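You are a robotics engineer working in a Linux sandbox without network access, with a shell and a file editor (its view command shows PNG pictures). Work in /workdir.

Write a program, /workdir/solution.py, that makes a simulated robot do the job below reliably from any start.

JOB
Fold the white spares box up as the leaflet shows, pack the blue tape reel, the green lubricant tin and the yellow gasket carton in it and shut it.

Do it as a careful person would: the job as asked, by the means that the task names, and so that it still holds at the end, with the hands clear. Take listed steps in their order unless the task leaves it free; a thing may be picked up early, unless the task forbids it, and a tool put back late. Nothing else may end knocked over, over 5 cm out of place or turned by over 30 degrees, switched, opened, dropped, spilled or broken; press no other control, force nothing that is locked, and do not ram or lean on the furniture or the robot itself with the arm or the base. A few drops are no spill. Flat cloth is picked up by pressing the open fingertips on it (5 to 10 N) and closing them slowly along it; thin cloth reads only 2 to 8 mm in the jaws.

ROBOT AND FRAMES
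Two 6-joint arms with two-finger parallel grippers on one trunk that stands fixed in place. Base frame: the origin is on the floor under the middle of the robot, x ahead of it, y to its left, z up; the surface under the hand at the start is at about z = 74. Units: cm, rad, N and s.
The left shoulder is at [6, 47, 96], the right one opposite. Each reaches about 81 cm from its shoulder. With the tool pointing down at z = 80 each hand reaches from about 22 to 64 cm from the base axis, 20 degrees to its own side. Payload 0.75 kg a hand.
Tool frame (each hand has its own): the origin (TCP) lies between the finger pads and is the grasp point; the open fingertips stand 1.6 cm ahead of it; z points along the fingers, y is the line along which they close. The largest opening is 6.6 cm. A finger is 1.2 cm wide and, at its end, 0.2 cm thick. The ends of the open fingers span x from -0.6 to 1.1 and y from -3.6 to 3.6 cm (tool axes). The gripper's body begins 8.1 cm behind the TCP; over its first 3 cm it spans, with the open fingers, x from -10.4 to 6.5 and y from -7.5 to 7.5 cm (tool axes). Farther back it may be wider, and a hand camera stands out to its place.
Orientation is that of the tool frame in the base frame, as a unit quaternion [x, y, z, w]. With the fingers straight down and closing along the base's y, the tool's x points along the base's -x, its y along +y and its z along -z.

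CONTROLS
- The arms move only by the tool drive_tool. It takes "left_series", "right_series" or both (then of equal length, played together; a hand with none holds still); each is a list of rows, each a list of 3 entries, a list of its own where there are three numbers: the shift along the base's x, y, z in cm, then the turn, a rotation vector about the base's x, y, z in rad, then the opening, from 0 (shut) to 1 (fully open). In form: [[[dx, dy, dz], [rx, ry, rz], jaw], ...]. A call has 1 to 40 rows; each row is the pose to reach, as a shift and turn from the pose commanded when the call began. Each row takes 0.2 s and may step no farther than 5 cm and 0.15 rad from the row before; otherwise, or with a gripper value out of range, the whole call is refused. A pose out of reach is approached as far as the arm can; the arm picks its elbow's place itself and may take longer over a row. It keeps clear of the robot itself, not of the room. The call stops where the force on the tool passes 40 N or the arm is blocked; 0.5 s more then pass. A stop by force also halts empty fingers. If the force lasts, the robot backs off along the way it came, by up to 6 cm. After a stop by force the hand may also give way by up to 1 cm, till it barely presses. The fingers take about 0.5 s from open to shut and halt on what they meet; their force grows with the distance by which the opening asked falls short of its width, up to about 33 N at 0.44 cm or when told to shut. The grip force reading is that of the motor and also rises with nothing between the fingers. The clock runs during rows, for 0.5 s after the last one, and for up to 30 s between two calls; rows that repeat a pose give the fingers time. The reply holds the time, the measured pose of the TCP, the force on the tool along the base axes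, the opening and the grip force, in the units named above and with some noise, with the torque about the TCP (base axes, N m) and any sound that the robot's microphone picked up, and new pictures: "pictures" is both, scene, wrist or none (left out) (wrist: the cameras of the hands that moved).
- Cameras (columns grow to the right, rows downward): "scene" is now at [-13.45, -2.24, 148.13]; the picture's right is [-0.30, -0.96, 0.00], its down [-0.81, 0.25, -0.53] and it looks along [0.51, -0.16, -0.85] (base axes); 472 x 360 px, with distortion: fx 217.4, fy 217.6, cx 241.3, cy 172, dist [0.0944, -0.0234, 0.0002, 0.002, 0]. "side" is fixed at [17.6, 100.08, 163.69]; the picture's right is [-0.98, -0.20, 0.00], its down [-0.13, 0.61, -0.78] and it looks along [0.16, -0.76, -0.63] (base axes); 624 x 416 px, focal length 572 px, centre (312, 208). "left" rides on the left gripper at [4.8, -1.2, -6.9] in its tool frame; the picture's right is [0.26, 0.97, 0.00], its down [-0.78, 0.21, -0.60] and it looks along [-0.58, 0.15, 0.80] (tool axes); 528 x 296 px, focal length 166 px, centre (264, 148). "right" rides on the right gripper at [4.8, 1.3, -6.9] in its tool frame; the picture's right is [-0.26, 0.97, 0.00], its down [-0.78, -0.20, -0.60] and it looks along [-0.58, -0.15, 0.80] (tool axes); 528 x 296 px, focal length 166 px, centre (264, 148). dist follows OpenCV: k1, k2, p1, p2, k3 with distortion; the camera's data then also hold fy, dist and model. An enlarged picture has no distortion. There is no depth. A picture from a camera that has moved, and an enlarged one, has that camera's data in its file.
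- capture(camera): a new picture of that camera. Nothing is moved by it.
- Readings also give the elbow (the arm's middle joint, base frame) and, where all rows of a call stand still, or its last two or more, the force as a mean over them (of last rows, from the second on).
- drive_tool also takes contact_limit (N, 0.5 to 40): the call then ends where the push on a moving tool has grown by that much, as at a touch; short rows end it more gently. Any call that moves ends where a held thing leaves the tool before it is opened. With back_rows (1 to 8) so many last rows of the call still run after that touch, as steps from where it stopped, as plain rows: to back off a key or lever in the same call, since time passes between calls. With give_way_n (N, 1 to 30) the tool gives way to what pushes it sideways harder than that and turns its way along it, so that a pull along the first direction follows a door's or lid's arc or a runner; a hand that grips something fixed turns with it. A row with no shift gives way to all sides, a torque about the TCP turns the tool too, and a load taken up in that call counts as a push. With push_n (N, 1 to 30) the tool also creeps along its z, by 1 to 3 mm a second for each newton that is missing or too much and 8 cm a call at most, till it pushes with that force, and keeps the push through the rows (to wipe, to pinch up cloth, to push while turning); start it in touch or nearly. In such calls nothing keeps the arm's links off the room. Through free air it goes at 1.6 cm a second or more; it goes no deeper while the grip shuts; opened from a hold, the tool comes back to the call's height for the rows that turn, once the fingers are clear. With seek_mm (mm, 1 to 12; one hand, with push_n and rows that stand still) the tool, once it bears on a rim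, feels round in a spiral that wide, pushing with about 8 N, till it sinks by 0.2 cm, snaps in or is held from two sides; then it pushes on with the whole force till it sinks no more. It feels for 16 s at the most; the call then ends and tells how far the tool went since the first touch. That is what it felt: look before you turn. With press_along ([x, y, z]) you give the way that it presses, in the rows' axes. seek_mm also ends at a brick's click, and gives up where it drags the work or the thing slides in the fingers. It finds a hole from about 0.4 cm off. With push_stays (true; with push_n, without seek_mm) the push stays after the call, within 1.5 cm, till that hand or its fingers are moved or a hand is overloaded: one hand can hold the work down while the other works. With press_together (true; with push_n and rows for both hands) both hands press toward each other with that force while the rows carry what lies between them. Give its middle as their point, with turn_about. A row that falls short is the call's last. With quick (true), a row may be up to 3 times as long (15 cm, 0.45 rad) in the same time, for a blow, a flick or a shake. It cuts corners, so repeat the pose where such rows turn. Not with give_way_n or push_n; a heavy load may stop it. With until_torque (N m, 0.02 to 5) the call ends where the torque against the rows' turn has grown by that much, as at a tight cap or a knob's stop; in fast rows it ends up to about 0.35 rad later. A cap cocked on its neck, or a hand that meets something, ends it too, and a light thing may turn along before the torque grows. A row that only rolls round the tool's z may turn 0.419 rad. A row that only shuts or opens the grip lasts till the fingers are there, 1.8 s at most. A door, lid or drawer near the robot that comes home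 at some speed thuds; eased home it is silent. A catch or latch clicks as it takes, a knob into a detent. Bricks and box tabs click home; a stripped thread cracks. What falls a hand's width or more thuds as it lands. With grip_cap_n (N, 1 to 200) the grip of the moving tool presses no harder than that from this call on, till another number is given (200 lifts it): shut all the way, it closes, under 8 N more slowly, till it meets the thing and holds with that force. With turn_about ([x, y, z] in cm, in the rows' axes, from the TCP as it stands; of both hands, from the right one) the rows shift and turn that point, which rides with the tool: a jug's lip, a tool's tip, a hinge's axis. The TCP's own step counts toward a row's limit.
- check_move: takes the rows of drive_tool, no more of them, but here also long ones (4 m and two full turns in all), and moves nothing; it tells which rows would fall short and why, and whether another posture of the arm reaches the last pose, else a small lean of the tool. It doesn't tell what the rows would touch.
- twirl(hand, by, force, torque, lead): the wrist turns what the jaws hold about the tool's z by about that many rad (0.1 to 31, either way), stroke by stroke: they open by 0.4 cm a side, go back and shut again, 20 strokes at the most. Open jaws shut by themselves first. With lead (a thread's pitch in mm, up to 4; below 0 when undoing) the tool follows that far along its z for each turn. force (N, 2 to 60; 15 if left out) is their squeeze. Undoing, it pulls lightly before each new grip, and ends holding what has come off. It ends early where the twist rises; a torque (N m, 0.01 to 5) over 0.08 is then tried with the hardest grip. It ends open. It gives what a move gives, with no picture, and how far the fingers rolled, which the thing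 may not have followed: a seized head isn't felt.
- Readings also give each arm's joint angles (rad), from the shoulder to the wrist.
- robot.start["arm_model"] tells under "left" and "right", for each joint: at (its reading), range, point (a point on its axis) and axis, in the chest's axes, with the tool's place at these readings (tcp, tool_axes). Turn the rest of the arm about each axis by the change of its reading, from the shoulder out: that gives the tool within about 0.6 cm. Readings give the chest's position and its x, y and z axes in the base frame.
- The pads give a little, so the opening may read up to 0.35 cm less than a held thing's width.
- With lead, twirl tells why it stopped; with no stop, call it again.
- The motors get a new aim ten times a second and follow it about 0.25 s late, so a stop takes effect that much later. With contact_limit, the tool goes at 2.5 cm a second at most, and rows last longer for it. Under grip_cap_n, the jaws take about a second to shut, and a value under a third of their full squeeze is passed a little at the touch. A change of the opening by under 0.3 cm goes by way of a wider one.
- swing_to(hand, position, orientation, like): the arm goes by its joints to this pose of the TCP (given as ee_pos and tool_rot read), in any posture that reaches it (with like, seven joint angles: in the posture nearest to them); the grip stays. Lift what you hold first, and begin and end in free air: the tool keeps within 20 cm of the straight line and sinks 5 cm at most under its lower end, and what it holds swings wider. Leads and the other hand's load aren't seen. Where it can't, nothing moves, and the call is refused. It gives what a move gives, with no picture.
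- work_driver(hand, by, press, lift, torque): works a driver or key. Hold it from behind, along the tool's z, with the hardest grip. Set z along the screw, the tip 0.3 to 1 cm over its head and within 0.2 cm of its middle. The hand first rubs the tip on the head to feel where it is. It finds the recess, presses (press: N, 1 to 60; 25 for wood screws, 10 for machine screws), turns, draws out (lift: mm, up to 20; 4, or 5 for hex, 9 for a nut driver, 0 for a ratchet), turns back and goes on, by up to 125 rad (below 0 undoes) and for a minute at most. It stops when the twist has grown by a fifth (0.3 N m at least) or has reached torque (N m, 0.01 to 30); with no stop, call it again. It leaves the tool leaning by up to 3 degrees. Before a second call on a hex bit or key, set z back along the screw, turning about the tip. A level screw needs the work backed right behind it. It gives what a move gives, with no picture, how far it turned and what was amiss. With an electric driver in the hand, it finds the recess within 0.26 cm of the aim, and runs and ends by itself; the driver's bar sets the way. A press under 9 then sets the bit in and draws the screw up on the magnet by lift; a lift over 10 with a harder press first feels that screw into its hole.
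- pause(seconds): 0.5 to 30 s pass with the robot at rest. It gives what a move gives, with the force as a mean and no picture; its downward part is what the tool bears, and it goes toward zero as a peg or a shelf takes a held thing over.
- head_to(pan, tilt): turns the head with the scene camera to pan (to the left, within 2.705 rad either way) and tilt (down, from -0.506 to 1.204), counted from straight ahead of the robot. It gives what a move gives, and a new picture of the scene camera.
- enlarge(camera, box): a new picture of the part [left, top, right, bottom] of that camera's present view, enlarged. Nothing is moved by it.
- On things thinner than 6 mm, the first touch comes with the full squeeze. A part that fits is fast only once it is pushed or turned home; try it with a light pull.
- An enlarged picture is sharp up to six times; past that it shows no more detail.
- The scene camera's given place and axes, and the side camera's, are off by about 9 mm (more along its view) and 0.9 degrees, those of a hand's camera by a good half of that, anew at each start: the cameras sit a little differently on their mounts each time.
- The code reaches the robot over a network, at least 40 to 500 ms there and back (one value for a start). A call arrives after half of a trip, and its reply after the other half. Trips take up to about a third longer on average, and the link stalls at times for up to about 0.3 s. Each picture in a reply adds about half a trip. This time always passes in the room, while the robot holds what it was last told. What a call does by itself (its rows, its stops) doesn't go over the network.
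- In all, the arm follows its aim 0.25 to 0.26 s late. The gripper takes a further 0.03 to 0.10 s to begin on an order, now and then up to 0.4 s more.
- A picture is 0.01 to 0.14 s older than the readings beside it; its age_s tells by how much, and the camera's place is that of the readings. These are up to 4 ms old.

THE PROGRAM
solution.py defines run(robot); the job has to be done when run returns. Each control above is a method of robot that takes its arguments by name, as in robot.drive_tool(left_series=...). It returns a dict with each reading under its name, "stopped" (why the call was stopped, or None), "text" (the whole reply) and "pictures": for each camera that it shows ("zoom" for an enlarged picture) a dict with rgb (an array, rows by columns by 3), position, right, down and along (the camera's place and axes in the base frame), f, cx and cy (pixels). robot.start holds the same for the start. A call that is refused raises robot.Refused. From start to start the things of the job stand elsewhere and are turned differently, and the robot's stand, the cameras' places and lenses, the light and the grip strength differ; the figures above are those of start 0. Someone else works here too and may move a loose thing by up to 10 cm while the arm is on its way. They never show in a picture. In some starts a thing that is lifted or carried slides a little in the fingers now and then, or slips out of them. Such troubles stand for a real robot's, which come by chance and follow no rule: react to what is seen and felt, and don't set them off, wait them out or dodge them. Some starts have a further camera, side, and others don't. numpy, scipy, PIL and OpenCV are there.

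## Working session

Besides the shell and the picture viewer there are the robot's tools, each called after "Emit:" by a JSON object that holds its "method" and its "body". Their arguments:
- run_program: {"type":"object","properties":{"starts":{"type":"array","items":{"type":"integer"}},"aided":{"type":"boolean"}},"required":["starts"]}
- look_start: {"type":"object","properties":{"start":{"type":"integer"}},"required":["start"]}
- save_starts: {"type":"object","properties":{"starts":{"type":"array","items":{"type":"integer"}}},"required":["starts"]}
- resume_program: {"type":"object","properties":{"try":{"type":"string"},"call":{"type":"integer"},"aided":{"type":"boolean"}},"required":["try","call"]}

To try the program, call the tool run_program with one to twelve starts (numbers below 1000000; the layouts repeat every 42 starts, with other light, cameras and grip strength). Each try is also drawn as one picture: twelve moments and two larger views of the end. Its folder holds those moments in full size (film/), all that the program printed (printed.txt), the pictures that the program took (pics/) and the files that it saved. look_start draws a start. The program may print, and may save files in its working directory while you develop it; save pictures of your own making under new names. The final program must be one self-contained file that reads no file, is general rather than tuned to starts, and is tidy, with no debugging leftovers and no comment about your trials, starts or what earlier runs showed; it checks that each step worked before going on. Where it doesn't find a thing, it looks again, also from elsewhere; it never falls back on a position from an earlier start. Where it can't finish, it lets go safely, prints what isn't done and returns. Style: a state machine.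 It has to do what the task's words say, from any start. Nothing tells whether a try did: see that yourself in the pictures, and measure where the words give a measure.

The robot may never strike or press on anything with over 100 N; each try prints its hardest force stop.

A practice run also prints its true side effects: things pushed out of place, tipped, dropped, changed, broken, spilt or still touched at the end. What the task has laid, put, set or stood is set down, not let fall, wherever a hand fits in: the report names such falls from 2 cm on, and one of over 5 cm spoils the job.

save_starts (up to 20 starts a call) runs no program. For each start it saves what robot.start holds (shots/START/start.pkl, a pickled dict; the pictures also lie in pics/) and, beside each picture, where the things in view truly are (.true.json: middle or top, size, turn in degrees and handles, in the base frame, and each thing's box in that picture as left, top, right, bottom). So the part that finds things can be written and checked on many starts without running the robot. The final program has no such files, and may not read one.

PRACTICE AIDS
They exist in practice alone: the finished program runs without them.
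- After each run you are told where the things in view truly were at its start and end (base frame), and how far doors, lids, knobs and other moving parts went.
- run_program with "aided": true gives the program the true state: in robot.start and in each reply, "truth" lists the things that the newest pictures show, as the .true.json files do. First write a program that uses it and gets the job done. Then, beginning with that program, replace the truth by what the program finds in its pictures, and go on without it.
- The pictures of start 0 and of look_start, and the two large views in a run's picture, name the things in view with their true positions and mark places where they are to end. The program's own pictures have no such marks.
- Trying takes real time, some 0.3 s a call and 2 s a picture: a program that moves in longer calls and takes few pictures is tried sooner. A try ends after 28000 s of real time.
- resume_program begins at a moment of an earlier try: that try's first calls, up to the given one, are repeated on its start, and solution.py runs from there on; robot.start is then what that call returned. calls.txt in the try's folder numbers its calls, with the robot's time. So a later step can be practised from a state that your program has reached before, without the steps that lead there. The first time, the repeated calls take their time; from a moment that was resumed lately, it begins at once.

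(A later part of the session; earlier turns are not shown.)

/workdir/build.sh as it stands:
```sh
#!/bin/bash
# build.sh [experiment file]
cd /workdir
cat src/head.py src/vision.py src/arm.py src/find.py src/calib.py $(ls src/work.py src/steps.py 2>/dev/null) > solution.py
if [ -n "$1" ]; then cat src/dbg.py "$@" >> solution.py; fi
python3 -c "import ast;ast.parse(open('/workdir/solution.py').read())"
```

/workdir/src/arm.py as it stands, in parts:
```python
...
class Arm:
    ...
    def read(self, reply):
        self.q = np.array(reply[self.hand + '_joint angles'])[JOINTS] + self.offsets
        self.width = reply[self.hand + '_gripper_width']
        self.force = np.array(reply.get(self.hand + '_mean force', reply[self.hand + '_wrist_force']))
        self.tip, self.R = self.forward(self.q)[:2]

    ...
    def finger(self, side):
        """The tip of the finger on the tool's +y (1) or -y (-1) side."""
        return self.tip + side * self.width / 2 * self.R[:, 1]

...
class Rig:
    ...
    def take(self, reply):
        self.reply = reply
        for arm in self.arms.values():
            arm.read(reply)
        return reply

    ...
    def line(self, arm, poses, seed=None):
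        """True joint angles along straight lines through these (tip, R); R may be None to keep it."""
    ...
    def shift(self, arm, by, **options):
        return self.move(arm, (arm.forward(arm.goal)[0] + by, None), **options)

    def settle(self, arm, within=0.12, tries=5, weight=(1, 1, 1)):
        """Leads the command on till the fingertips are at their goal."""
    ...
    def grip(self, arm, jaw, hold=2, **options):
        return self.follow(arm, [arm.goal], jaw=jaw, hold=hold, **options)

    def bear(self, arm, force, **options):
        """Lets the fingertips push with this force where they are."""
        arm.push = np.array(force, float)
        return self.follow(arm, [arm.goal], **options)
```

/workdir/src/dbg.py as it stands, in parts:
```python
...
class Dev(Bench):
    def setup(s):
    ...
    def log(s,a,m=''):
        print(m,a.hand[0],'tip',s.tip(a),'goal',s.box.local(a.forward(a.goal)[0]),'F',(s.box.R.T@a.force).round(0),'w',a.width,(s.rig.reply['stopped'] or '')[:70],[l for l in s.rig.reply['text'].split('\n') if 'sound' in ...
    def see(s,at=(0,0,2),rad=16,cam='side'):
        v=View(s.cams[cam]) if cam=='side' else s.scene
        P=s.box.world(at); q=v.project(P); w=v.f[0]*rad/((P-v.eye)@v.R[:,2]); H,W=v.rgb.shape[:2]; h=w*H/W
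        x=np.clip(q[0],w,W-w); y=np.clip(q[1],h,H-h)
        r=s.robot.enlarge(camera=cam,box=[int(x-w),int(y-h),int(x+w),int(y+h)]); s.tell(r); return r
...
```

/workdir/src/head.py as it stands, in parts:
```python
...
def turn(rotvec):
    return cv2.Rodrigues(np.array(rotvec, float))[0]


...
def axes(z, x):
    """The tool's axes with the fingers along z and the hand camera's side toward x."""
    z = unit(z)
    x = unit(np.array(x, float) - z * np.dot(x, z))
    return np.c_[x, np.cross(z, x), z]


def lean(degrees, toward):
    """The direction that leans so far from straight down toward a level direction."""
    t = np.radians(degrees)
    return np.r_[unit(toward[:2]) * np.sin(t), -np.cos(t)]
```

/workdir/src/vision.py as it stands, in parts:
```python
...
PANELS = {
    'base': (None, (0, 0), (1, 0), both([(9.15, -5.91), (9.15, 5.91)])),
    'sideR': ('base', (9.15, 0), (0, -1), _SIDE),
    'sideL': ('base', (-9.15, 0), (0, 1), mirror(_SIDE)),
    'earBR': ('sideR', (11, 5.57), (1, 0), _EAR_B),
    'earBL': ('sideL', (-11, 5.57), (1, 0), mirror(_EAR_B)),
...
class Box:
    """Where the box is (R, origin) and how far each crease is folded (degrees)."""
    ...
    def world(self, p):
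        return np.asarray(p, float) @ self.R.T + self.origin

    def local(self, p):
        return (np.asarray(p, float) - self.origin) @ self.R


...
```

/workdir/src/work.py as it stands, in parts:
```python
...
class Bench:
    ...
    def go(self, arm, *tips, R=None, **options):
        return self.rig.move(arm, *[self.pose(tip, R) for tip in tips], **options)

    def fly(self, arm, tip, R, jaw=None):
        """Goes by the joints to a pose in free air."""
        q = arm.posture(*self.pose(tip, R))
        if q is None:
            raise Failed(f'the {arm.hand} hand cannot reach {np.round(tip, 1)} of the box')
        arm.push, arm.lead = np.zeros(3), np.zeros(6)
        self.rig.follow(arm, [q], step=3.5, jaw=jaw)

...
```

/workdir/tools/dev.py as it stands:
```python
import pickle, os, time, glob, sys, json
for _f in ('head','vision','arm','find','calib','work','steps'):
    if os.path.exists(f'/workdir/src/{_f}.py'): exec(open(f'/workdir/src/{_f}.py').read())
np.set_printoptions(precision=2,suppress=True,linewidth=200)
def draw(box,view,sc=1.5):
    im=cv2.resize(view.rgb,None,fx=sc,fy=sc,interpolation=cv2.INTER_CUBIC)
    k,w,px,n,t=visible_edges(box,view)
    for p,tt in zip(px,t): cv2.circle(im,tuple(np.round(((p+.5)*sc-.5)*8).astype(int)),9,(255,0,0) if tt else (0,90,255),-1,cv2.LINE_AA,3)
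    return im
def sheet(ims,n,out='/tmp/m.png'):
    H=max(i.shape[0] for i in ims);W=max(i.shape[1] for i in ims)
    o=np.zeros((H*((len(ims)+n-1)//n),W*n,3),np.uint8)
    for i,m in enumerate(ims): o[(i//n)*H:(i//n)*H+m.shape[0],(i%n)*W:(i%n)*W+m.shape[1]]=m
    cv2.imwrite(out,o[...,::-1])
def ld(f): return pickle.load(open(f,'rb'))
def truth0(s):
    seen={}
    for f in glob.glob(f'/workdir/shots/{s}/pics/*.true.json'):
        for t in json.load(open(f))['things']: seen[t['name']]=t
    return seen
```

View /tmp/m.png

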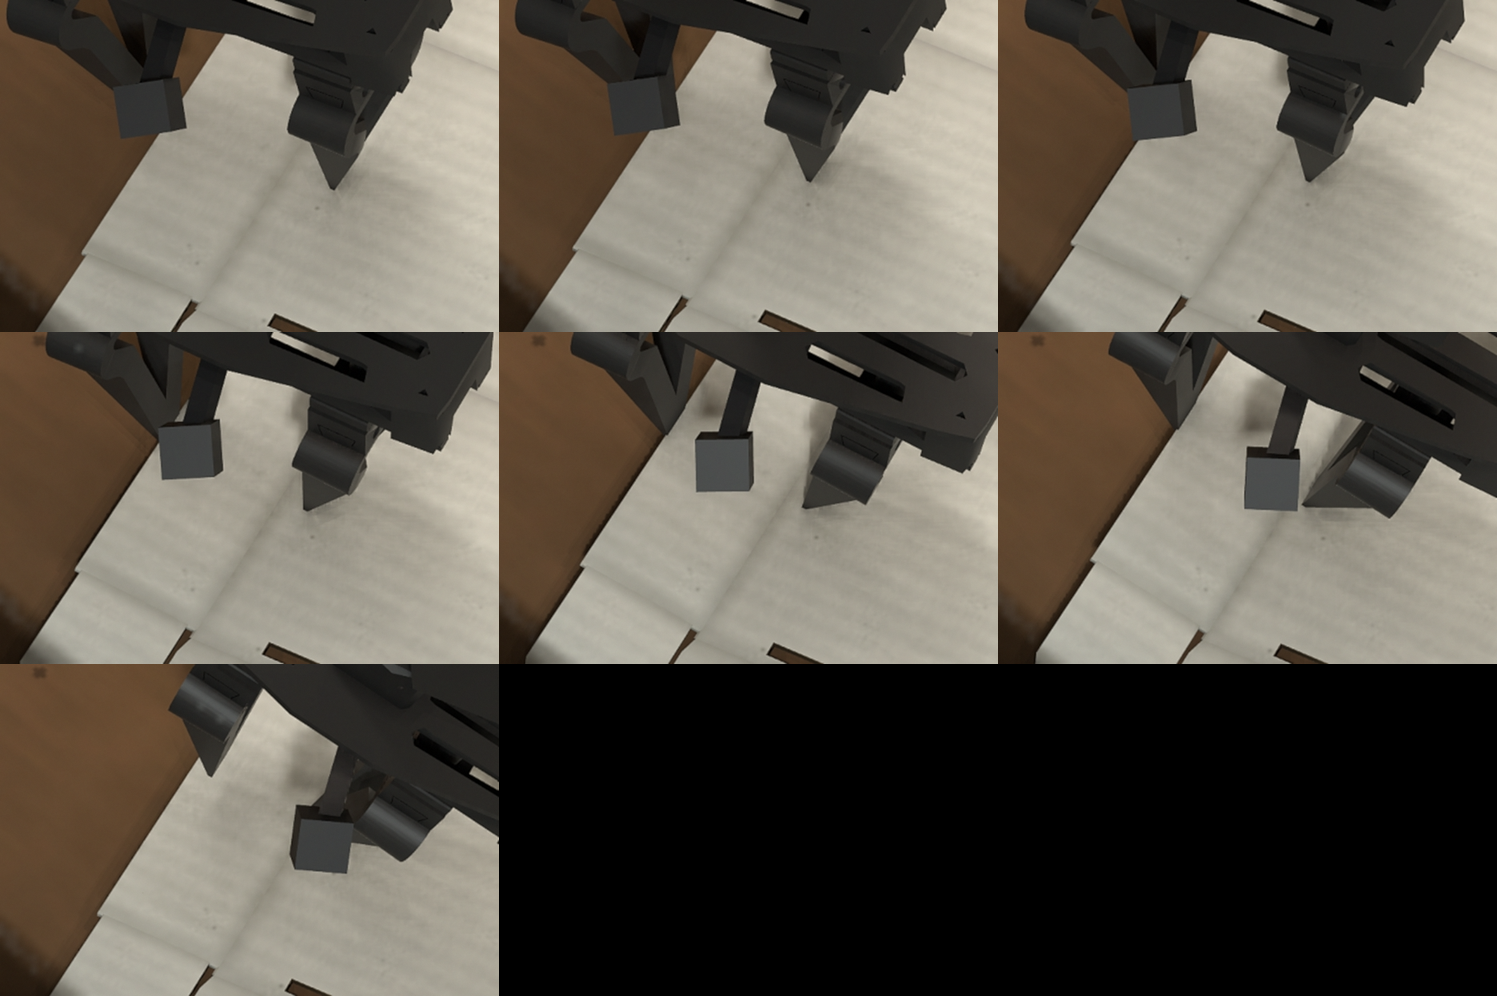

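```bash
cd /workdir; cat > /tmp/e.py <<'EOF'
def run(robot):
    b=Dev(robot); b.setup(); rig=b.rig; L,Rr=b.left,b.right
    def Rt(d): return axes(lean(d,[1,0]),[0,-1,0])
    R=Rt(3); s=1 if R[0,1]<0 else -1
    def F(): return np.r_[b.box.local(L.finger(s)),b.box.local(L.finger(-s))]
    def mid(A,w,R): return np.array(A)+s*w/2*R[:,1]
    A=np.array([-7.6,0,0.28]); w=6.5
    b.fly(L,mid(A,w,R)+[0,0,7],R,jaw=w/6.6); b.go(L,mid(A,w,R)+[0,0,.8]); rig.settle(L); b.log(L,F())
    b.go(L,mid(A,w,R)); b.bear(L,[0,0,-18]); b.log(L,F())
    rig.grip(L,0,grip_cap_n=9); b.log(L,F()); print(rig.reply['left_finger_force'])
    A=b.box.local(L.finger(-s)); A[2]=.28
    for d in (-2,-7,-12,-17):
        R=Rt(d)
        b.go(L,mid(A,L.width,R),R=R,step=.6); b.log(L,F()); print(rig.reply['left_finger_force']); b.see((-11,0,1),8)
EOF
./build.sh /tmp/e.py
```

```text
(no output)
```

Emit:
{"method": "run_program", "body": {"starts": [31], "aided": true}}

```text
start 31: the program ran to its end; ended at 27 s after 19 calls; force stops 0; side effects: spares box is still touched; spares box left side is still touched; picture: runs/018_start31/film.png
truly, at the start (base frame, cm): white spares box middle [33.6, -0.5, 74.1], turned -74.0 degrees; blue tape reel middle [49.9, -18.2, 74.8], turned -95.0 degrees; white spares box inside top [33.7, -0.5, 74.3], turned -74.0 degrees; green lubricant tin middle [34.8, -20.5, 74.9], turned -124.0 degrees; yellow gasket carton middle [58.3, -18.8, 74.9], turned 120.0 degrees; black diffuser middle [36.1, -34.2, 75.2], turned -90.0 degrees; black diffuser middle [27.3, -34.2, 75.2], turned -90.0 degrees; black diffuser middle [44.9, -34.2, 75.2], turned -90.0 degrees; white spares box back wall middle [41.3, 1.8, 74.1], turned to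 -0.0 degrees (shut 90.0, open 0.0); white spares box left side middle [30.4, 10.3, 74.1], turned to 0.0 degrees (shut 90.0, open 0.0); white spares box left back ear middle [38.1, 12.6, 74.1], turned to 0.0 degrees (shut 90.0, open 0.0); cream impeller middle [36.1, -43.0, 75.0], turned -73.0 degrees; white spares box front wall middle [25.8, -2.8, 74.1], turned to -0.0 degrees (shut 90.0, open 0.0); white spares box left front ear middle [22.4, 8.0, 74.1], turned to -0.0 degrees (shut 90.0, open 0.0); white spares box wall top middle [23.4, -3.5, 74.1], turned to -0.0 degrees (shut 90.0, open 0.0); cream impeller middle [27.3, -43.0, 75.0], turned -90.0 degrees
truly, at the end (base frame, cm): white spares box middle [33.5, -0.2, 74.1], turned -74.0 degrees; blue tape reel middle [49.9, -18.2, 74.8], turned -95.0 degrees; white spares box inside top [33.6, -0.1, 74.3], turned -74.0 degrees; green lubricant tin middle [34.8, -20.5, 74.9], turned -124.0 degrees; yellow gasket carton middle [58.3, -18.8, 74.9], turned 120.0 degrees; white spares box left side middle [30.3, 10.5, 75.0], turned to 22.7 degrees (shut 90.0, open 0.0); white spares box left back ear middle [38.0, 12.7, 75.0], turned to 0.1 degrees (shut 90.0, open 0.0); white spares box left front ear middle [22.4, 8.2, 75.0], turned to 0.0 degrees (shut 90.0, open 0.0); white spares box back wall middle [41.2, 2.1, 74.1], turned to 0.2 degrees (shut 90.0, open 0.0); white spares box front wall middle [25.7, -2.5, 74.2], turned to 0.1 degrees (shut 90.0, open 0.0); white spares box wall top middle [23.3, -3.2, 74.2], turned to -0.0 degrees (shut 90.0, open 0.0); white spares box left lid wing middle [45.8, 14.1, 74.2], turned to 0.0 degrees (shut 90.0, open 0.0); white spares box inner wall middle [21.0, -3.8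, 74.2], turned to -0.0 degrees (shut 90.0, open 0.0); white spares box lid middle [48.5, 4.2, 74.2], turned to -0.1 degrees (shut 90.0, open 0.0); white spares box right side middle [36.6, -11.0, 74.2], turned to 0.0 degrees (shut 90.0, open 0.0); white spares box right back ear middle [44.3, -8.8, 74.2], turned to 0.1 degrees (shut 90.0, open 0.0)
truly, parts that move: white spares box back wall turns from 90 (shut) to 0 (open) degrees: -0 at the start, -0 to 0.2 on the way, 0.2 at the end; white spares box left side turns from 90 (shut) to 0 (open) degrees: 0 at the start, 0 to 22.7 on the way, 22.7 at the end; white spares box left back ear turns from 90 (shut) to 0 (open) degrees: 0 at the start, 0 to 0.1 on the way, 0.1 at the end; white spares box front wall turns from 90 (shut) to 0 (open) degrees: -0 at the start, -0 to 0.1 on the way, 0.1 at the end; white spares box left front ear turns from 90 (shut) to 0 (open) degrees: -0 at the start, -0 to -0 on the way, 0 at the end; white spares box wall top turns from 90 (shut) to 0 (open) degrees: -0 at the start, -0 to -0 on the way, -0 at the end; white spares box left lid wing turns from 90 (shut) to 0 (open) degrees: 0 at the start, 0 to 0 on the way, 0 at the end; white spares box inner wall turns from 90 (shut) to 0 (open) degrees: -0 at the start, -0 to -0 on the way, -0 at the end
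box [33.97 -0.71 74.07] -74.4
[-14.1    0.13   0.78  -7.51   0.12   1.13] l tip [-10.8    0.13   0.95] goal [-10.85  -0.     0.91] F [-3. -2.  2.] w 6.6  
[-13.93   0.22   0.02  -7.44   0.19   0.41] l tip [-10.69   0.2    0.22] goal [-10.85  -0.     0.11] F [ 6.  1. 17.] w 6.5  
[-13.7    0.14  -0.03  -8.52   0.1    0.22] l tip [-11.11   0.12   0.1 ] goal [-10.85  -0.     0.11] F [ 1. -1. 19.] w 5.18  
8.6
[-13.69   0.19   0.35  -8.49   0.17   0.23] l tip [-11.09   0.18   0.29] goal [-11.11   0.1    0.37] F [-3. -1. 17.] w 5.2  
8.8
   see ([33.4, -0.2, 74.1], -74.0, 0) {'sideL': 5}
[-13.6    0.21   0.74  -8.47   0.19   0.21] l tip [-11.04   0.2    0.48] goal [-11.1   0.1   0.6] F [-5. -2. 20.] w 5.16  
7.6
   see ([33.4, -0.2, 74.1], -74.0, 0) {'sideL': 11}
[-13.5    0.16   1.19  -8.48   0.14   0.25] l tip [-10.99   0.15   0.72] goal [-11.05   0.1    0.82] F [-7. -2. 21.] w 5.11  
8.9
   see ([33.5, -0.2, 74.1], -74.0, 0) {'sideL': 17}
[-13.33   0.18   1.66  -8.42   0.17   0.29] l tip [-10.88   0.17   0.97] goal [-10.97   0.1    1.03] F [-11.  -2.  24.] w 5.09  
7.6
   see ([33.5, -0.2, 74.1], -74.0, 0) {'sideL': 23}
```

```bash
cd /workdir; cat > /tmp/e.py <<'EOF'
def run(robot):
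    b=Dev(robot); b.setup(); rig=b.rig; L,Rr=b.left,b.right
    def Rt(d): return axes(lean(d,[1,0]),[0,-1,0])
    R=Rt(3); s=1 if R[0,1]<0 else -1
    def F(): return np.r_[b.box.local(L.finger(s)),b.box.local(L.finger(-s))]
    def mid(A,w,R): return np.array(A)+s*w/2*R[:,1]
    A=np.array([-7.6,0,0.28]); w=6.5
    b.fly(L,mid(A,w,R)+[0,0,7],R,jaw=w/6.6); b.go(L,mid(A,w,R)+[0,0,.8]); rig.settle(L); b.log(L,F())
    b.go(L,mid(A,w,R)); b.bear(L,[0,0,-18]); b.log(L,F())
    rig.grip(L,0,grip_cap_n=9); b.log(L,F()); print(rig.reply['left_finger_force'])
    A=b.box.local(L.finger(-s)); A[2]=.28
    for d in (-10,-20,-30,-38):
        R=Rt(d)
        b.go(L,mid(A,L.width,R),R=R,step=.6); b.log(L,F()); print(rig.reply['left_finger_force']); b.see((-11,0,1),8)
        b.bear(L,[0,0,-15])
    rig.grip(L,1); b.see((-11,0,1),8); robot.pause(seconds=5); b.see((-11,0,1),8)
    b.bear(L,[0,0,0]); rig.shift(L,[0,0,7],step=2)
    b.see((-11,0,1),8)
    b.fly(L,[-17,0,9],Rt(45),jaw=0)
    b.fly(Rr,[0,0,7],axes(lean(35,[-1,0]),[0,-1,0]),jaw=0); b.go(Rr,[0,0,1.0]); rig.settle(Rr); b.log(Rr)
    b.go(Rr,[0,0,0.3]); b.bear(Rr,[0,0,-18]); b.log(Rr)
    b.go(L,[-16,0,2],step=2);rig.settle(L); b.go(L,[-15,0,.4]); rig.settle(L); b.log(L)
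    b.go(L,[-11.5,0,.4]); b.log(L);b.see((-11,0,1),8)
    def P(th,r=3.3):
        t=np.radians(th); return [-9.15-r*np.cos(t)-.3*np.sin(t),0,.14+r*np.sin(t)-.3*np.cos(t)]
    for th in (60,90,120,150):
        b.go(L,*[P(t) for t in np.linspace(20 if th==60 else th-50,th,5)]); rig.settle(L,tries=2); b.log(L); b.see((-11,0,1),8)
        b.go(L,*[P(t) for t in np.linspace(th,th-70 if th>60 else 10,5)]); b.log(L); b.see((-11,0,1),8)
    robot.pause(seconds=20); b.see((-11,0,1),8)
EOF
./build.sh /tmp/e.py
```

```text
(no output)
```

Emit:
{"method": "run_program", "body": {"starts": [31], "aided": true}}

```text
start 31: the program ran to its end; ended at 117 s after 71 calls; force stops 0; side effects: spares box is still touched; picture: runs/019_start31/film.png
truly, at the start (base frame, cm): white spares box middle [33.6, -0.5, 74.1], turned -74.0 degrees; blue tape reel middle [49.9, -18.2, 74.8], turned -95.0 degrees; white spares box inside top [33.7, -0.5, 74.3], turned -74.0 degrees; green lubricant tin middle [34.8, -20.5, 74.9], turned -124.0 degrees; yellow gasket carton middle [58.3, -18.8, 74.9], turned 120.0 degrees; black diffuser middle [36.1, -34.2, 75.2], turned -90.0 degrees; black diffuser middle [27.3, -34.2, 75.2], turned -90.0 degrees; black diffuser middle [44.9, -34.2, 75.2], turned -90.0 degrees; white spares box back wall middle [41.3, 1.8, 74.1], turned to -0.0 degrees (shut 90.0, open 0.0); white spares box left side middle [30.4, 10.3, 74.1], turned to 0.0 degrees (shut 90.0, open 0.0); white spares box left back ear middle [38.1, 12.6, 74.1], turned to 0.0 degrees (shut 90.0, open 0.0); cream impeller middle [36.1, -43.0, 75.0], turned -73.0 degrees; white spares box front wall middle [25.8, -2.8, 74.1], turned to -0.0 degrees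 (shut 90.0, open 0.0); white spares box left front ear middle [22.4, 8.0, 74.1], turned to -0.0 degrees (shut 90.0, open 0.0); white spares box wall top middle [23.4, -3.5, 74.1], turned to -0.0 degrees (shut 90.0, open 0.0); cream impeller middle [27.3, -43.0, 75.0], turned -90.0 degrees
truly, at the end (base frame, cm): white spares box middle [34.0, -1.2, 74.1], turned -73.0 degrees; blue tape reel middle [49.9, -18.2, 74.8], turned -95.0 degrees; white spares box inside top [34.1, -1.2, 74.3], turned -73.0 degrees; green lubricant tin middle [34.8, -20.5, 74.9], turned -124.0 degrees; yellow gasket carton middle [58.3, -18.8, 74.9], turned 120.0 degrees; white spares box left side middle [31.1, 8.0, 76.2], turned to 75.2 degrees (shut 90.0, open 0.0); white spares box back wall middle [41.7, 1.1, 74.1], turned to 0.1 degrees (shut 90.0, open 0.0); white spares box front wall middle [26.2, -3.6, 74.2], turned to 0.1 degrees (shut 90.0, open 0.0); white spares box left front ear middle [23.2, 5.7, 76.2], turned to -1.0 degrees (shut 90.0, open 0.0); white spares box left back ear middle [38.8, 10.4, 76.2], turned to -0.9 degrees (shut 90.0, open 0.0); white spares box wall top middle [23.9, -4.3, 74.2], turned to -0.0 degrees (shut 90.0, open 0.0); white spares box right side middle [37.3, -12.1, 74.1], turned to 0.1 degrees (shut 90.0, open 0.0); white spares box inner wall middle [21.5, -5.0, 74.2], turned to -0.0 degrees (shut 90.0, open 0.0); white spares box right back ear middle [44.9, -9.7, 74.2], turned to 0.3 degrees (shut 90.0, open 0.0); white spares box right front ear middle [29.3, -14.5, 74.2], turned to 0.2 degrees (shut 90.0, open 0.0); white spares box lid middle [48.9, 3.3, 74.2], turned to -0.1 degrees (shut 90.0, open 0.0)
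truly, parts that move: white spares box back wall turns from 90 (shut) to 0 (open) degrees: -0 at the start, -0 to 0.2 on the way, 0.1 at the end; white spares box left side turns from 90 (shut) to 0 (open) degrees: 0 at the start, 0 to 136.9 on the way, 75.2 at the end; white spares box left back ear turns from 90 (shut) to 0 (open) degrees: 0 at the start, -4.8 to 0.1 on the way, -0.9 at the end; white spares box front wall turns from 90 (shut) to 0 (open) degrees: -0 at the start, -0 to 0.2 on the way, 0.1 at the end; white spares box left front ear turns from 90 (shut) to 0 (open) degrees: -0 at the start, -4.8 to -0 on the way, -1 at the end; white spares box wall top turns from 90 (shut) to 0 (open) degrees: -0 at the start, -0 to -0 on the way, -0 at the end; white spares box left lid wing turns from 90 (shut) to 0 (open) degrees: 0 at the start, 0 to 0.1 on the way, 0.1 at the end; white spares box inner wall turns from 90 (shut) to 0 (open) degrees: -0 at the start, -0 to -0 on the way, -0 at the end
  0.08   0.14] goal [-10.85  -0.     0.11] F [ 1. -0. 19.] w 5.3  
8.3
[-13.52   0.14   1.11  -8.37   0.11   0.29] l tip [-10.94   0.12   0.7 ] goal [-10.99   0.07   0.74] F [-7. -3. 20.] w 5.21  
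8.7
   see ([33.4, -0.2, 74.1], -74.0, 0) {'sideL': 15}
[-13.19   0.08   2.01  -8.33   0.06   0.35] l tip [-10.76   0.07   1.18] goal [-10.83   0.07   1.17] F [-9. -2. 21.] w 5.14  
8.4
   see ([33.5, -0.2, 74.1], -74.0, 0) {'sideL': 28}
[-12.74   0.04   2.64  -8.34   0.01   0.29] l tip [-10.54   0.02   1.46] goal [-10.61   0.07   1.56] F [-14.  -2.  26.] w 4.99  
7.8
   see ([33.5, -0.2, 74.1], -74.0, 0) {'sideL': 39}
[-12.19   0.09   3.24  -8.25   0.08   0.38] l tip [-10.22   0.08   1.81] goal [-10.35   0.07   1.82] F [-14.  -3.  28.] w 4.87  
9.2
   see ([33.5, -0.2, 74.1], -74.0, 0) {'sideL': 49}
   see ([34.1, -1.4, 74.1], -73.0, 0) {'sideL': 22}
   see ([34.1, -1.5, 74.1], -73.0, 0) {'sideL': 22}
   see ([33.9, -1.1, 74.1], -73.0, 0) {'sideL': 22}
 r tip [-0.04  0.1   0.98] goal [ 0. -0.  1.] F [ 2. -2.  1.] w 0.0  
 r tip [-0.04  0.    0.3 ] goal [ 0.  -0.   0.3] F [-4.  1. 22.] w 0.0  
 l tip [-15.1   -0.05   0.41] goal [-15.   -0.    0.4] F [-2. -0.  4.] w 0.0  
 l tip [-11.94  -0.09   0.05] goal [-11.5  -0.    0.4] F [-10.  -2.   4.] w 0.0  
   see ([33.9, -1.2, 74.1], -73.0, 0) {'sideL': 19}
 l tip [-11.06  -0.23   2.7 ] goal [-11.06   0.     2.85] F [-2. -1. -7.] w 0.0  
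   see ([33.9, -1.2, 74.1], -73.0, 0) {'sideL': 48}
 l tip [-11.42   0.07   1.76] goal [-12.46   0.01   0.42] F [-3. -0.  4.] w 0.0  
   see ([34.0, -1.2, 74.1], -73.0, 0) {'sideL': 37}
 l tip [-9.08  0.2   4.03] goal [-9.45 -0.    3.44] F [-5. -0.  2.] w 0.0  
   see ([34.0, -1.2, 74.1], -73.0, 0) {'sideL': 80}
 l tip [-11.12  -0.07   2.05] goal [-12.35  -0.     0.99] F [1. 0. 2.] w 0.0  
   see ([34.0, -1.2, 74.1], -73.0, 0) {'sideL': 43}
 l tip [-7.3  -0.07  3.45] goal [-7.76 -0.01  3.15] F [-2.  1.  4.] w 0.0  
   see ([34.0, -1.2, 74.1], -73.0, 0) {'sideL': 108}
 l tip [-10.91  -0.51   2.25] goal [-11.5   -0.     2.48] F [ 3.  1. -1.] w 0.0  
   see ([34.0, -1.2, 74.1], -73.0, 0) {'sideL': 58}
 l tip [-6.14 -0.09  2.27] goal [-6.45 -0.    2.04] F [-4.  1.  8.] w 0.0  
   see ([34.0, -1.2, 74.1], -73.0, 0) {'sideL': 137, 'earBL': -5, 'earFL': -5}
 l tip [-10.    -0.63   2.32] goal [-10.02  -0.     3.35] F [ 3.  1. -4.] w 0.0  
   see ([34.0, -1.2, 74.1], -73.0, 0) {'sideL': 75, 'earFL': -1, 'earBL': -1}
   see ([34.0, -1.2, 74.1], -73.0, 0) {'sideL': 75, 'earFL': -1, 'earBL': -1}
```

```bash
cd /workdir; cat > /tmp/l.py <<'EOF'
exec(open('/workdir/tools/dev.py').read())
ims=[]
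for s in range(42):
    T={}; others=[]
    for f in glob.glob(f'/workdir/shots/{s}/pics/*.true.json'):
        for t in json.load(open(f))['things']:
            T[t['name']]=t
            if 'spares' not in t['name']: others.append(t)
    b=T['white spares box']; box=Box([*b['centre'][:2],74],np.radians(b['yaw']))
    im=np.full((240,330,3),255,np.uint8); k=3
    def P(p): return (int((70-p[1])*k),int((82-p[0])*k))
    cv2.line(im,P((0,0)),P((90,0)),(200,200,200)); cv2.line(im,P((18,70)),P((18,-40)),(200,200,200))
    for sh in (47,-47): cv2.circle(im,P((6,sh)),int(68*k),(220,220,255))
    for n,(_,_,_,o) in PANELS.items(): cv2.polylines(im,[np.array([P(box.world([*q,0])) for q in o])],True,(0,0,0))
    for t in others:
        c={'blue tape reel':(0,0,255),'green lubricant tin':(0,160,0),'yellow gasket carton':(220,180,0)}.get(t['name'],(255,0,0))
        if 'size' in t and 'centre' in t:
            R=turn([0,0,np.radians(t['yaw'])]); cv2.polylines(im,[np.array([P(np.array(t['centre'])+R@[a*t['size'][0]/2,d*t['size'][1]/2,0]) for a,d in((1,1),(1,-1),(-1,-1),(-1,1))])],True,c,2 if c[0]!=255 else 1)
    cv2.putText(im,f"{s} ({b['centre'][0]:.0f},{b['centre'][1]:.0f},{b['yaw']:.0f})",(3,14),0,.5,(0,0,0)); cv2.rectangle(im,(0,0),(329,239),(0,0,0))
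    ims.append(im)
sheet(ims,6)
EOF
python3 /tmp/l.py
```

```text
(no output)
```

View /tmp/m.png

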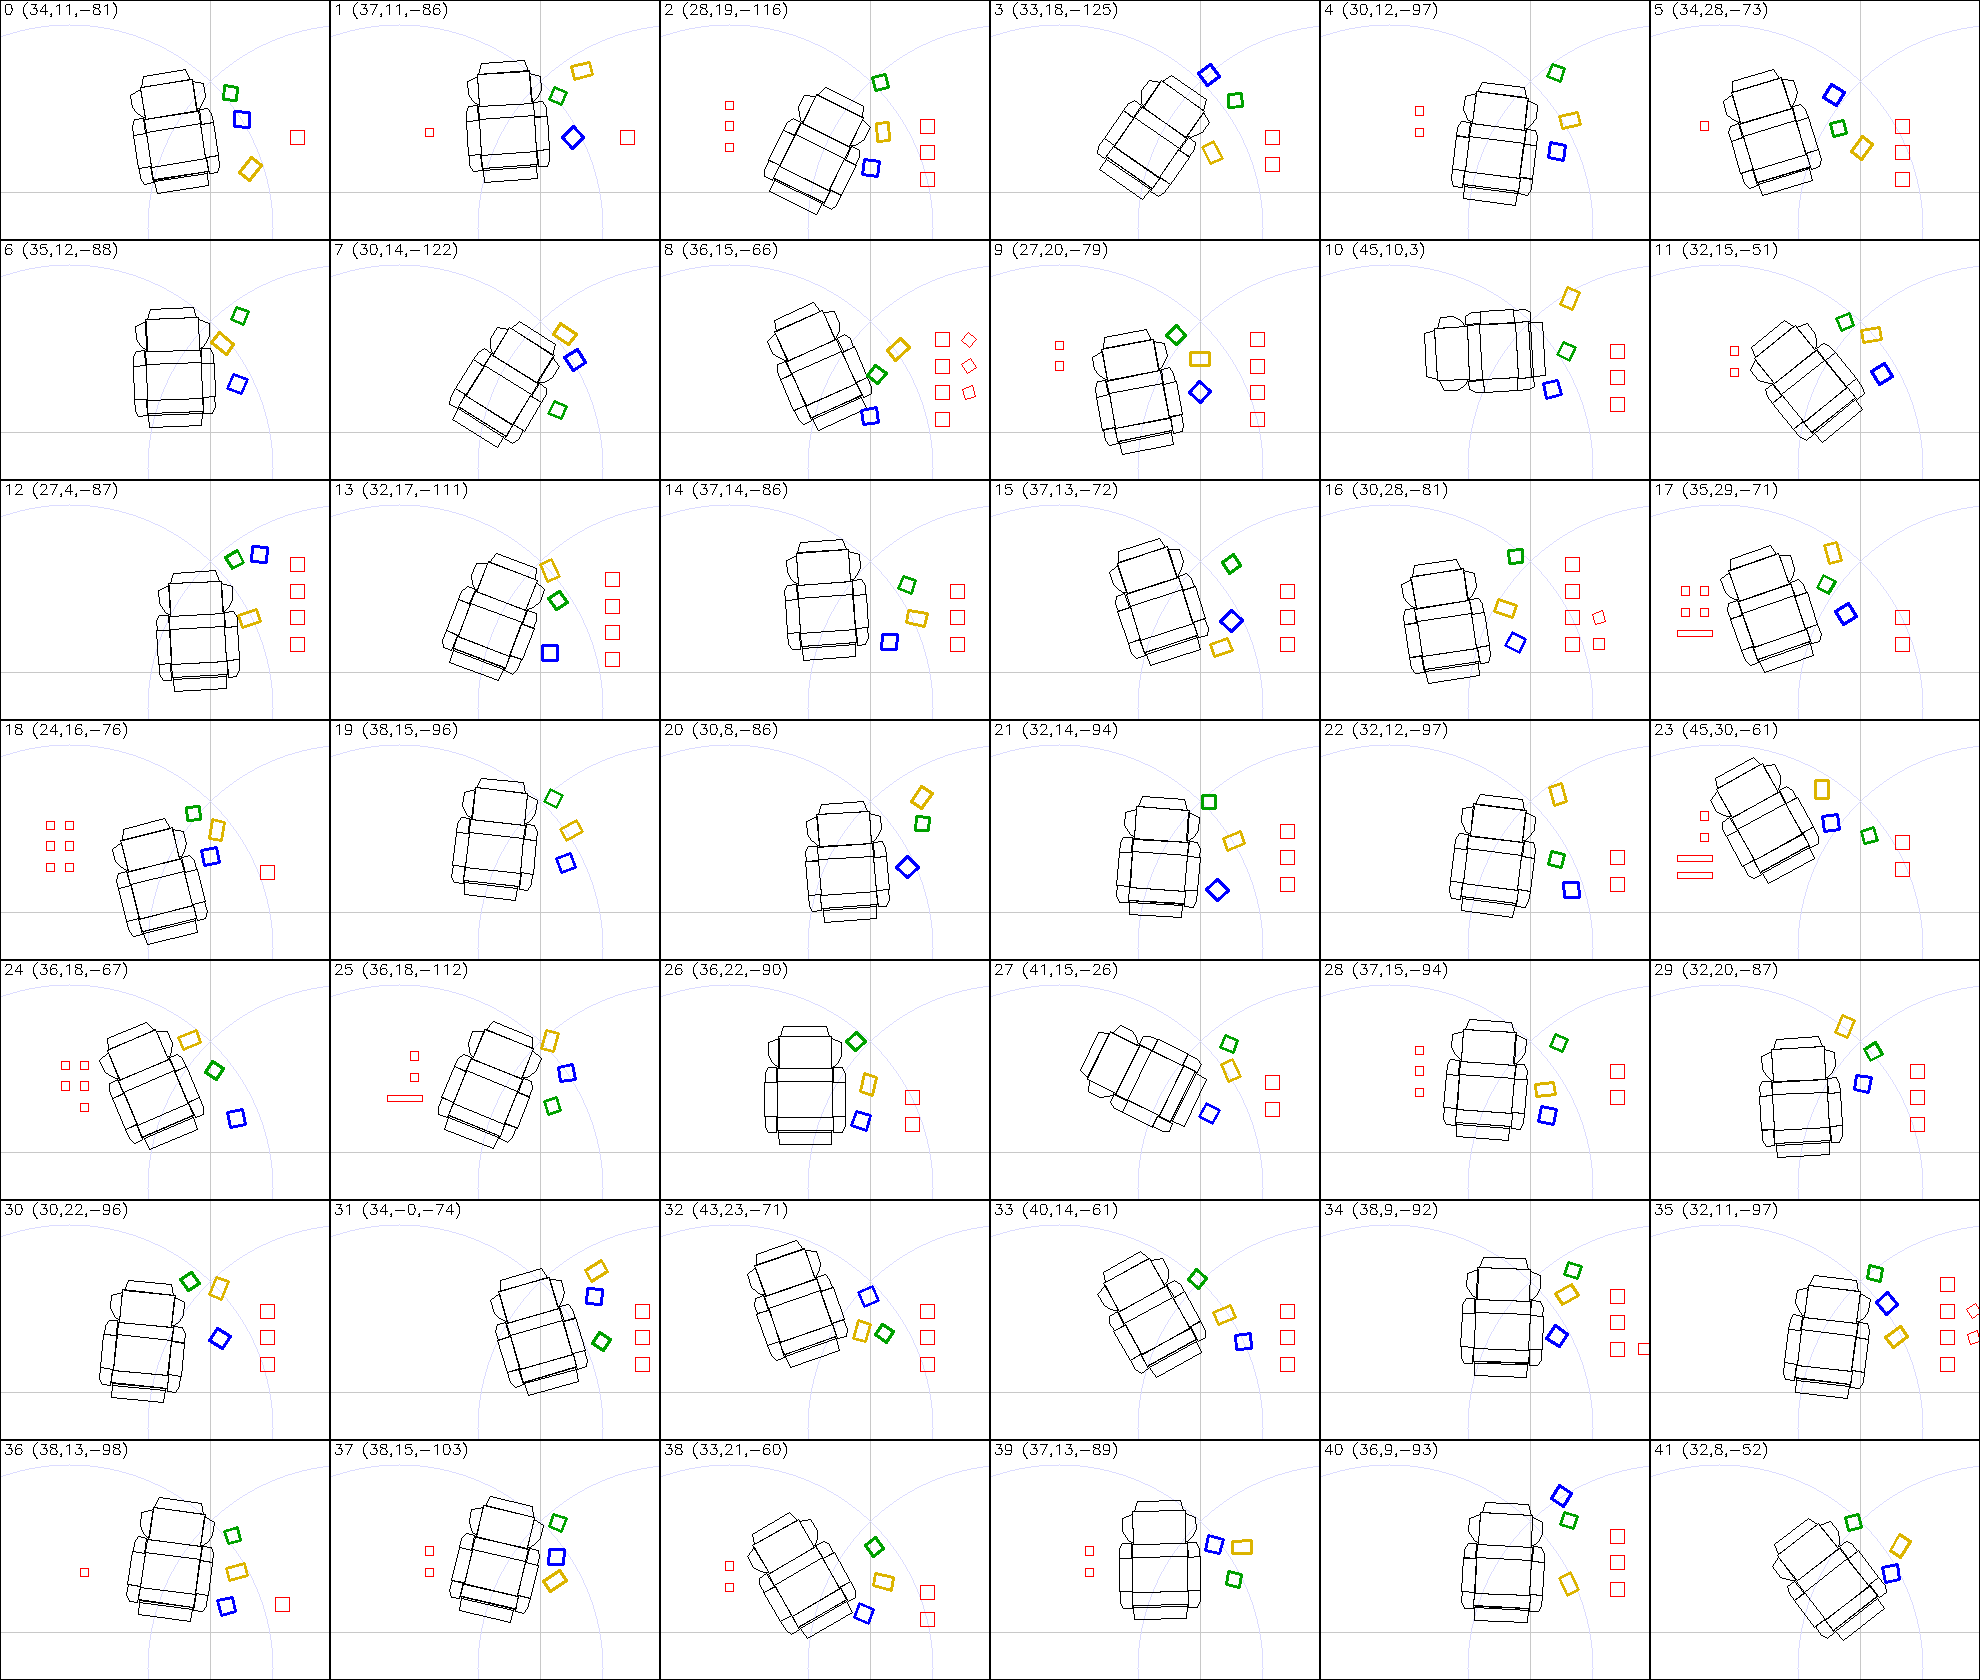

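```bash
cd /workdir; cat >> src/dbg.py <<'EOF'
class Tap:
    def __init__(s,robot,n=0): s.r=robot; s.n=n; s.start=robot.start; s.Refused=robot.Refused
    def __getattr__(s,k):
        f=getattr(s.r,k)
        def g(**a):
            s.n+=1; r=f(**a)
            for l in r.get('text','').split('\n'):
                if any(w in l for w in ('sound','hear','click','thud')): print('   SOUND',s.n,l[:200])
            if r.get('stopped'): print('   STOP',s.n,r['stopped'][:110])
            return r
        return g
def mark(b,name):
    t=b.robot; b.robot=b.rig.robot=None
    pickle.dump((b,t.n),open(f'/workdir/cache/ck_{name}.pkl','wb')); b.robot=b.rig.robot=t; print('== mark',name,'call',t.n)
def begin(robot,name=None,cls=None):
    if name is None:
        b=(cls or Dev)(Tap(robot)); b.setup(); return b
    b,n=pickle.load(open(f'/workdir/cache/ck_{name}.pkl','rb')); b.robot=b.rig.robot=Tap(robot,n); b.rig.take(robot.start); return b
EOF
cat > /tmp/e.py <<'EOF'
def run(robot):
    b=begin(robot); rig=b.rig; L,Rr=b.left,b.right; robot=b.robot
    def Rt(d): return axes(lean(d,[1,0]),[0,-1,0])
    R=Rt(3); s=1 if R[0,1]<0 else -1
    def F(): return np.r_[b.box.local(L.finger(s)),b.box.local(L.finger(-s))]
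    def mid(A,w,R): return np.array(A)+s*w/2*R[:,1]
    A=np.array([-7.6,0,0.28]); w=6.5
    b.fly(L,mid(A,w,R)+[0,0,7],R,jaw=w/6.6); b.go(L,mid(A,w,R)+[0,0,.8]); rig.settle(L)
    b.go(L,mid(A,w,R)); b.bear(L,[0,0,-18])
    rig.grip(L,0,grip_cap_n=9)
    A=b.box.local(L.finger(-s)); A[2]=.28
    for d in (-10,-20,-30,-38):
        R=Rt(d)
        b.go(L,mid(A,L.width,R),R=R,step=.6); b.bear(L,[0,0,-15])
    rig.grip(L,(L.width+.8)/6.6); b.bear(L,[0,0,0]); rig.grip(L,1); rig.shift(L,[0,0,7],step=2)
    b.see((-11,0,1),8)
    b.fly(L,[-17,0,9],Rt(45),jaw=0)
    b.fly(Rr,[2,0,7],axes(lean(35,[-1,0]),[0,-1,0]),jaw=0); b.go(Rr,[2,0,1.0]); rig.settle(Rr)
    b.go(Rr,[2,0,0.3]); b.bear(Rr,[0,0,-18]); b.log(Rr)
    b.go(L,[-16,0,2],step=2);rig.settle(L); b.go(L,[-15,0,.5]); rig.settle(L); b.log(L)
    b.go(L,[-12,0,.6]); b.log(L)
    def P(th,r=3.3):
        t=np.radians(th); return [-9.15-r*np.cos(t)-.3*np.sin(t),0,.14+r*np.sin(t)-.3*np.cos(t)]
    b.go(L,*[P(t) for t in np.linspace(20,90,5)]); b.see((-9,0,1),8); mark(b,'a')
    b.go(L,*[P(t) for t in np.linspace(90,150,5)],R=Rt(25)); rig.settle(L,tries=2); b.log(L); b.see((-9,0,1),8)
    for th in (160,170,180):
        b.go(L,P(th)); b.log(L); b.see((-9,0,1),8)
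    b.bear(L,[0,0,-15]); b.log(L); b.see((-9,0,1),8); b.bear(L,[0,0,0])
    b.go(L,*[P(t) for t in np.linspace(170,40,7)]); b.log(L); b.see((-9,0,1),8)
    b.go(L,[-12,0,8],step=2); robot.pause(seconds=20); b.see((-9,0,1),8); mark(b,'b')
    b.go(L,[-7,0,8],[-7,0,3.3],R=Rt(0),step=2)
    def Q(th,r=3.3):
        t=np.radians(th); return [-9.15-r*np.cos(t)+.3*np.sin(t),0,.14+r*np.sin(t)+.3*np.cos(t)]
    for th in (50,25,0):
        b.go(L,*[Q(t) for t in np.linspace(110,th,6)]); rig.settle(L,tries=2); b.log(L); b.see((-9,0,1),8)
        b.go(L,*[Q(t) for t in np.linspace(th,130,6)]); b.log(L); b.see((-9,0,1),8)
EOF
./build.sh /tmp/e.py
```

```text
(no output)
```

Emit:
{"method": "run_program", "body": {"starts": [31], "aided": true}}

```text
start 31: the program crashed; ended at 65 s after 38 calls; force stops 0; side effects: spares box is still touched; spares box left side is still touched; picture: runs/020_start31/film.png
truly, at the start (base frame, cm): white spares box middle [33.6, -0.5, 74.1], turned -74.0 degrees; blue tape reel middle [49.9, -18.2, 74.8], turned -95.0 degrees; white spares box inside top [33.7, -0.5, 74.3], turned -74.0 degrees; green lubricant tin middle [34.8, -20.5, 74.9], turned -124.0 degrees; yellow gasket carton middle [58.3, -18.8, 74.9], turned 120.0 degrees; black diffuser middle [36.1, -34.2, 75.2], turned -90.0 degrees; black diffuser middle [27.3, -34.2, 75.2], turned -90.0 degrees; black diffuser middle [44.9, -34.2, 75.2], turned -90.0 degrees; white spares box back wall middle [41.3, 1.8, 74.1], turned to -0.0 degrees (shut 90.0, open 0.0); white spares box left side middle [30.4, 10.3, 74.1], turned to 0.0 degrees (shut 90.0, open 0.0); white spares box left back ear middle [38.1, 12.6, 74.1], turned to 0.0 degrees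 (shut 90.0, open 0.0); cream impeller middle [36.1, -43.0, 75.0], turned -73.0 degrees; white spares box front wall middle [25.8, -2.8, 74.1], turned to -0.0 degrees (shut 90.0, open 0.0); white spares box left front ear middle [22.4, 8.0, 74.1], turned to -0.0 degrees (shut 90.0, open 0.0); white spares box wall top middle [23.4, -3.5, 74.1], turned to -0.0 degrees (shut 90.0, open 0.0); cream impeller middle [27.3, -43.0, 75.0], turned -90.0 degrees
truly, at the end (base frame, cm): white spares box middle [34.0, -1.0, 74.1], turned -73.0 degrees; blue tape reel middle [49.9, -18.2, 74.8], turned -95.0 degrees; white spares box inside top [34.1, -0.9, 74.3], turned -73.0 degrees; green lubricant tin middle [34.8, -20.5, 74.9], turned -124.0 degrees; yellow gasket carton middle [58.3, -18.8, 74.9], turned 120.0 degrees; white spares box left side middle [31.1, 8.7, 76.1], turned to 62.9 degrees (shut 90.0, open 0.0); white spares box left back ear middle [38.8, 11.0, 76.1], turned to 0.2 degrees (shut 90.0, open 0.0); white spares box front wall middle [26.2, -3.3, 74.2], turned to 0.1 degrees (shut 90.0, open 0.0); white spares box back wall middle [41.7, 1.3, 74.1], turned to 0.1 degrees (shut 90.0, open 0.0); white spares box left front ear middle [23.1, 6.4, 76.1], turned to 0.0 degrees (shut 90.0, open 0.0); white spares box right side middle [37.2, -11.8, 74.1], turned to 0.1 degrees (shut 90.0, open 0.0); white spares box wall top middle [23.9, -4.0, 74.2], turned to -0.0 degrees (shut 90.0, open 0.0); white spares box right back ear middle [44.9, -9.5, 74.2], turned to 0.3 degrees (shut 90.0, open 0.0); white spares box right front ear middle [29.3, -14.2, 74.2], turned to 0.1 degrees (shut 90.0, open 0.0); white spares box inner wall middle [21.5, -4.7, 74.2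], turned to -0.0 degrees (shut 90.0, open 0.0); white spares box lid middle [49.0, 3.5, 74.2], turned to -0.0 degrees (shut 90.0, open 0.0)
truly, parts that move: white spares box back wall turns from 90 (shut) to 0 (open) degrees: -0 at the start, -0 to 0.2 on the way, 0.1 at the end; white spares box left side turns from 90 (shut) to 0 (open) degrees: 0 at the start, 0 to 62.9 on the way, 62.9 at the end; white spares box left back ear turns from 90 (shut) to 0 (open) degrees: 0 at the start, 0 to 0.2 on the way, 0.2 at the end; white spares box front wall turns from 90 (shut) to 0 (open) degrees: -0 at the start, -0 to 0.1 on the way, 0.1 at the end; white spares box left front ear turns from 90 (shut) to 0 (open) degrees: -0 at the start, -0 to -0 on the way, 0 at the end; white spares box wall top turns from 90 (shut) to 0 (open) degrees: -0 at the start, -0 to -0 on the way, -0 at the end; white spares box left lid wing turns from 90 (shut) to 0 (open) degrees: 0 at the start, 0 to 0.1 on the way, 0 at the end; white spares box inner wall turns from 90 (shut) to 0 (open) degrees: -0 at the start, -0 to -0 on the way, -0 at the end
box [33.97 -0.71 74.07] -74.4
   see ([33.8, -0.8, 74.1], -73.0, 0) {'sideL': 22}
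 r tip [ 2.03 -0.07  0.28] goal [ 2.  -0.   0.3] F [-3. -1. 25.] w 0.01  
 l tip [-15.06   0.02   0.43] goal [-15.   -0.    0.5] F [-2. -0.  2.] w 0.0  
 l tip [-12.49  -0.09   0.27] goal [-12.   -0.    0.6] F [-7. -2.  4.] w 0.0  
   see ([34.0, -1.0, 74.1], -73.0, 0) {'sideL': 63}
Traceback (most recent call last):
  File "solution.py", line 841, in run
    b.go(L,*[P(t) for t in np.linspace(20,90,5)]); b.see((-9,0,1),8); mark(b,'a')
                                                                      ~~~~^^^^^^^
  File "solution.py", line 813, in mark
    pickle.dump((b,t.n),open(f'/workdir/cache/ck_{name}.pkl','wb')); b.robot=b.rig.robot=t; print('== mark',name,'call',t.n)
    ~~~~~~~~~~~^^^^^^^^^^^^^^^^^^^^^^^^^^^^^^^^^^^^^^^^^^^^^^^^^^^^
_pickle.PicklingError: Can't pickle <class '<run_path>.Dev'>: import of module '<run_path>' failed
```

```bash
cd /workdir; python3 - <<'EOF'
s=open('src/dbg.py').read()
s=s.replace("def mark(b,name):\n","""def register():
    import sys,types
    m=sys.modules['sol']=types.ModuleType('sol')
    for k,v in list(globals().items()):
        if isinstance(v,type) and v.__module__ in (__name__,'sol'): v.__module__='sol'; setattr(m,k,v)
def mark(b,name):
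""").replace("def begin(robot,name=None,cls=None):\n","def begin(robot,name=None,cls=None):\n    register()\n")
open('src/dbg.py','w').write(s)
EOF
./build.sh /tmp/e.py
```

```text
(no output)
```

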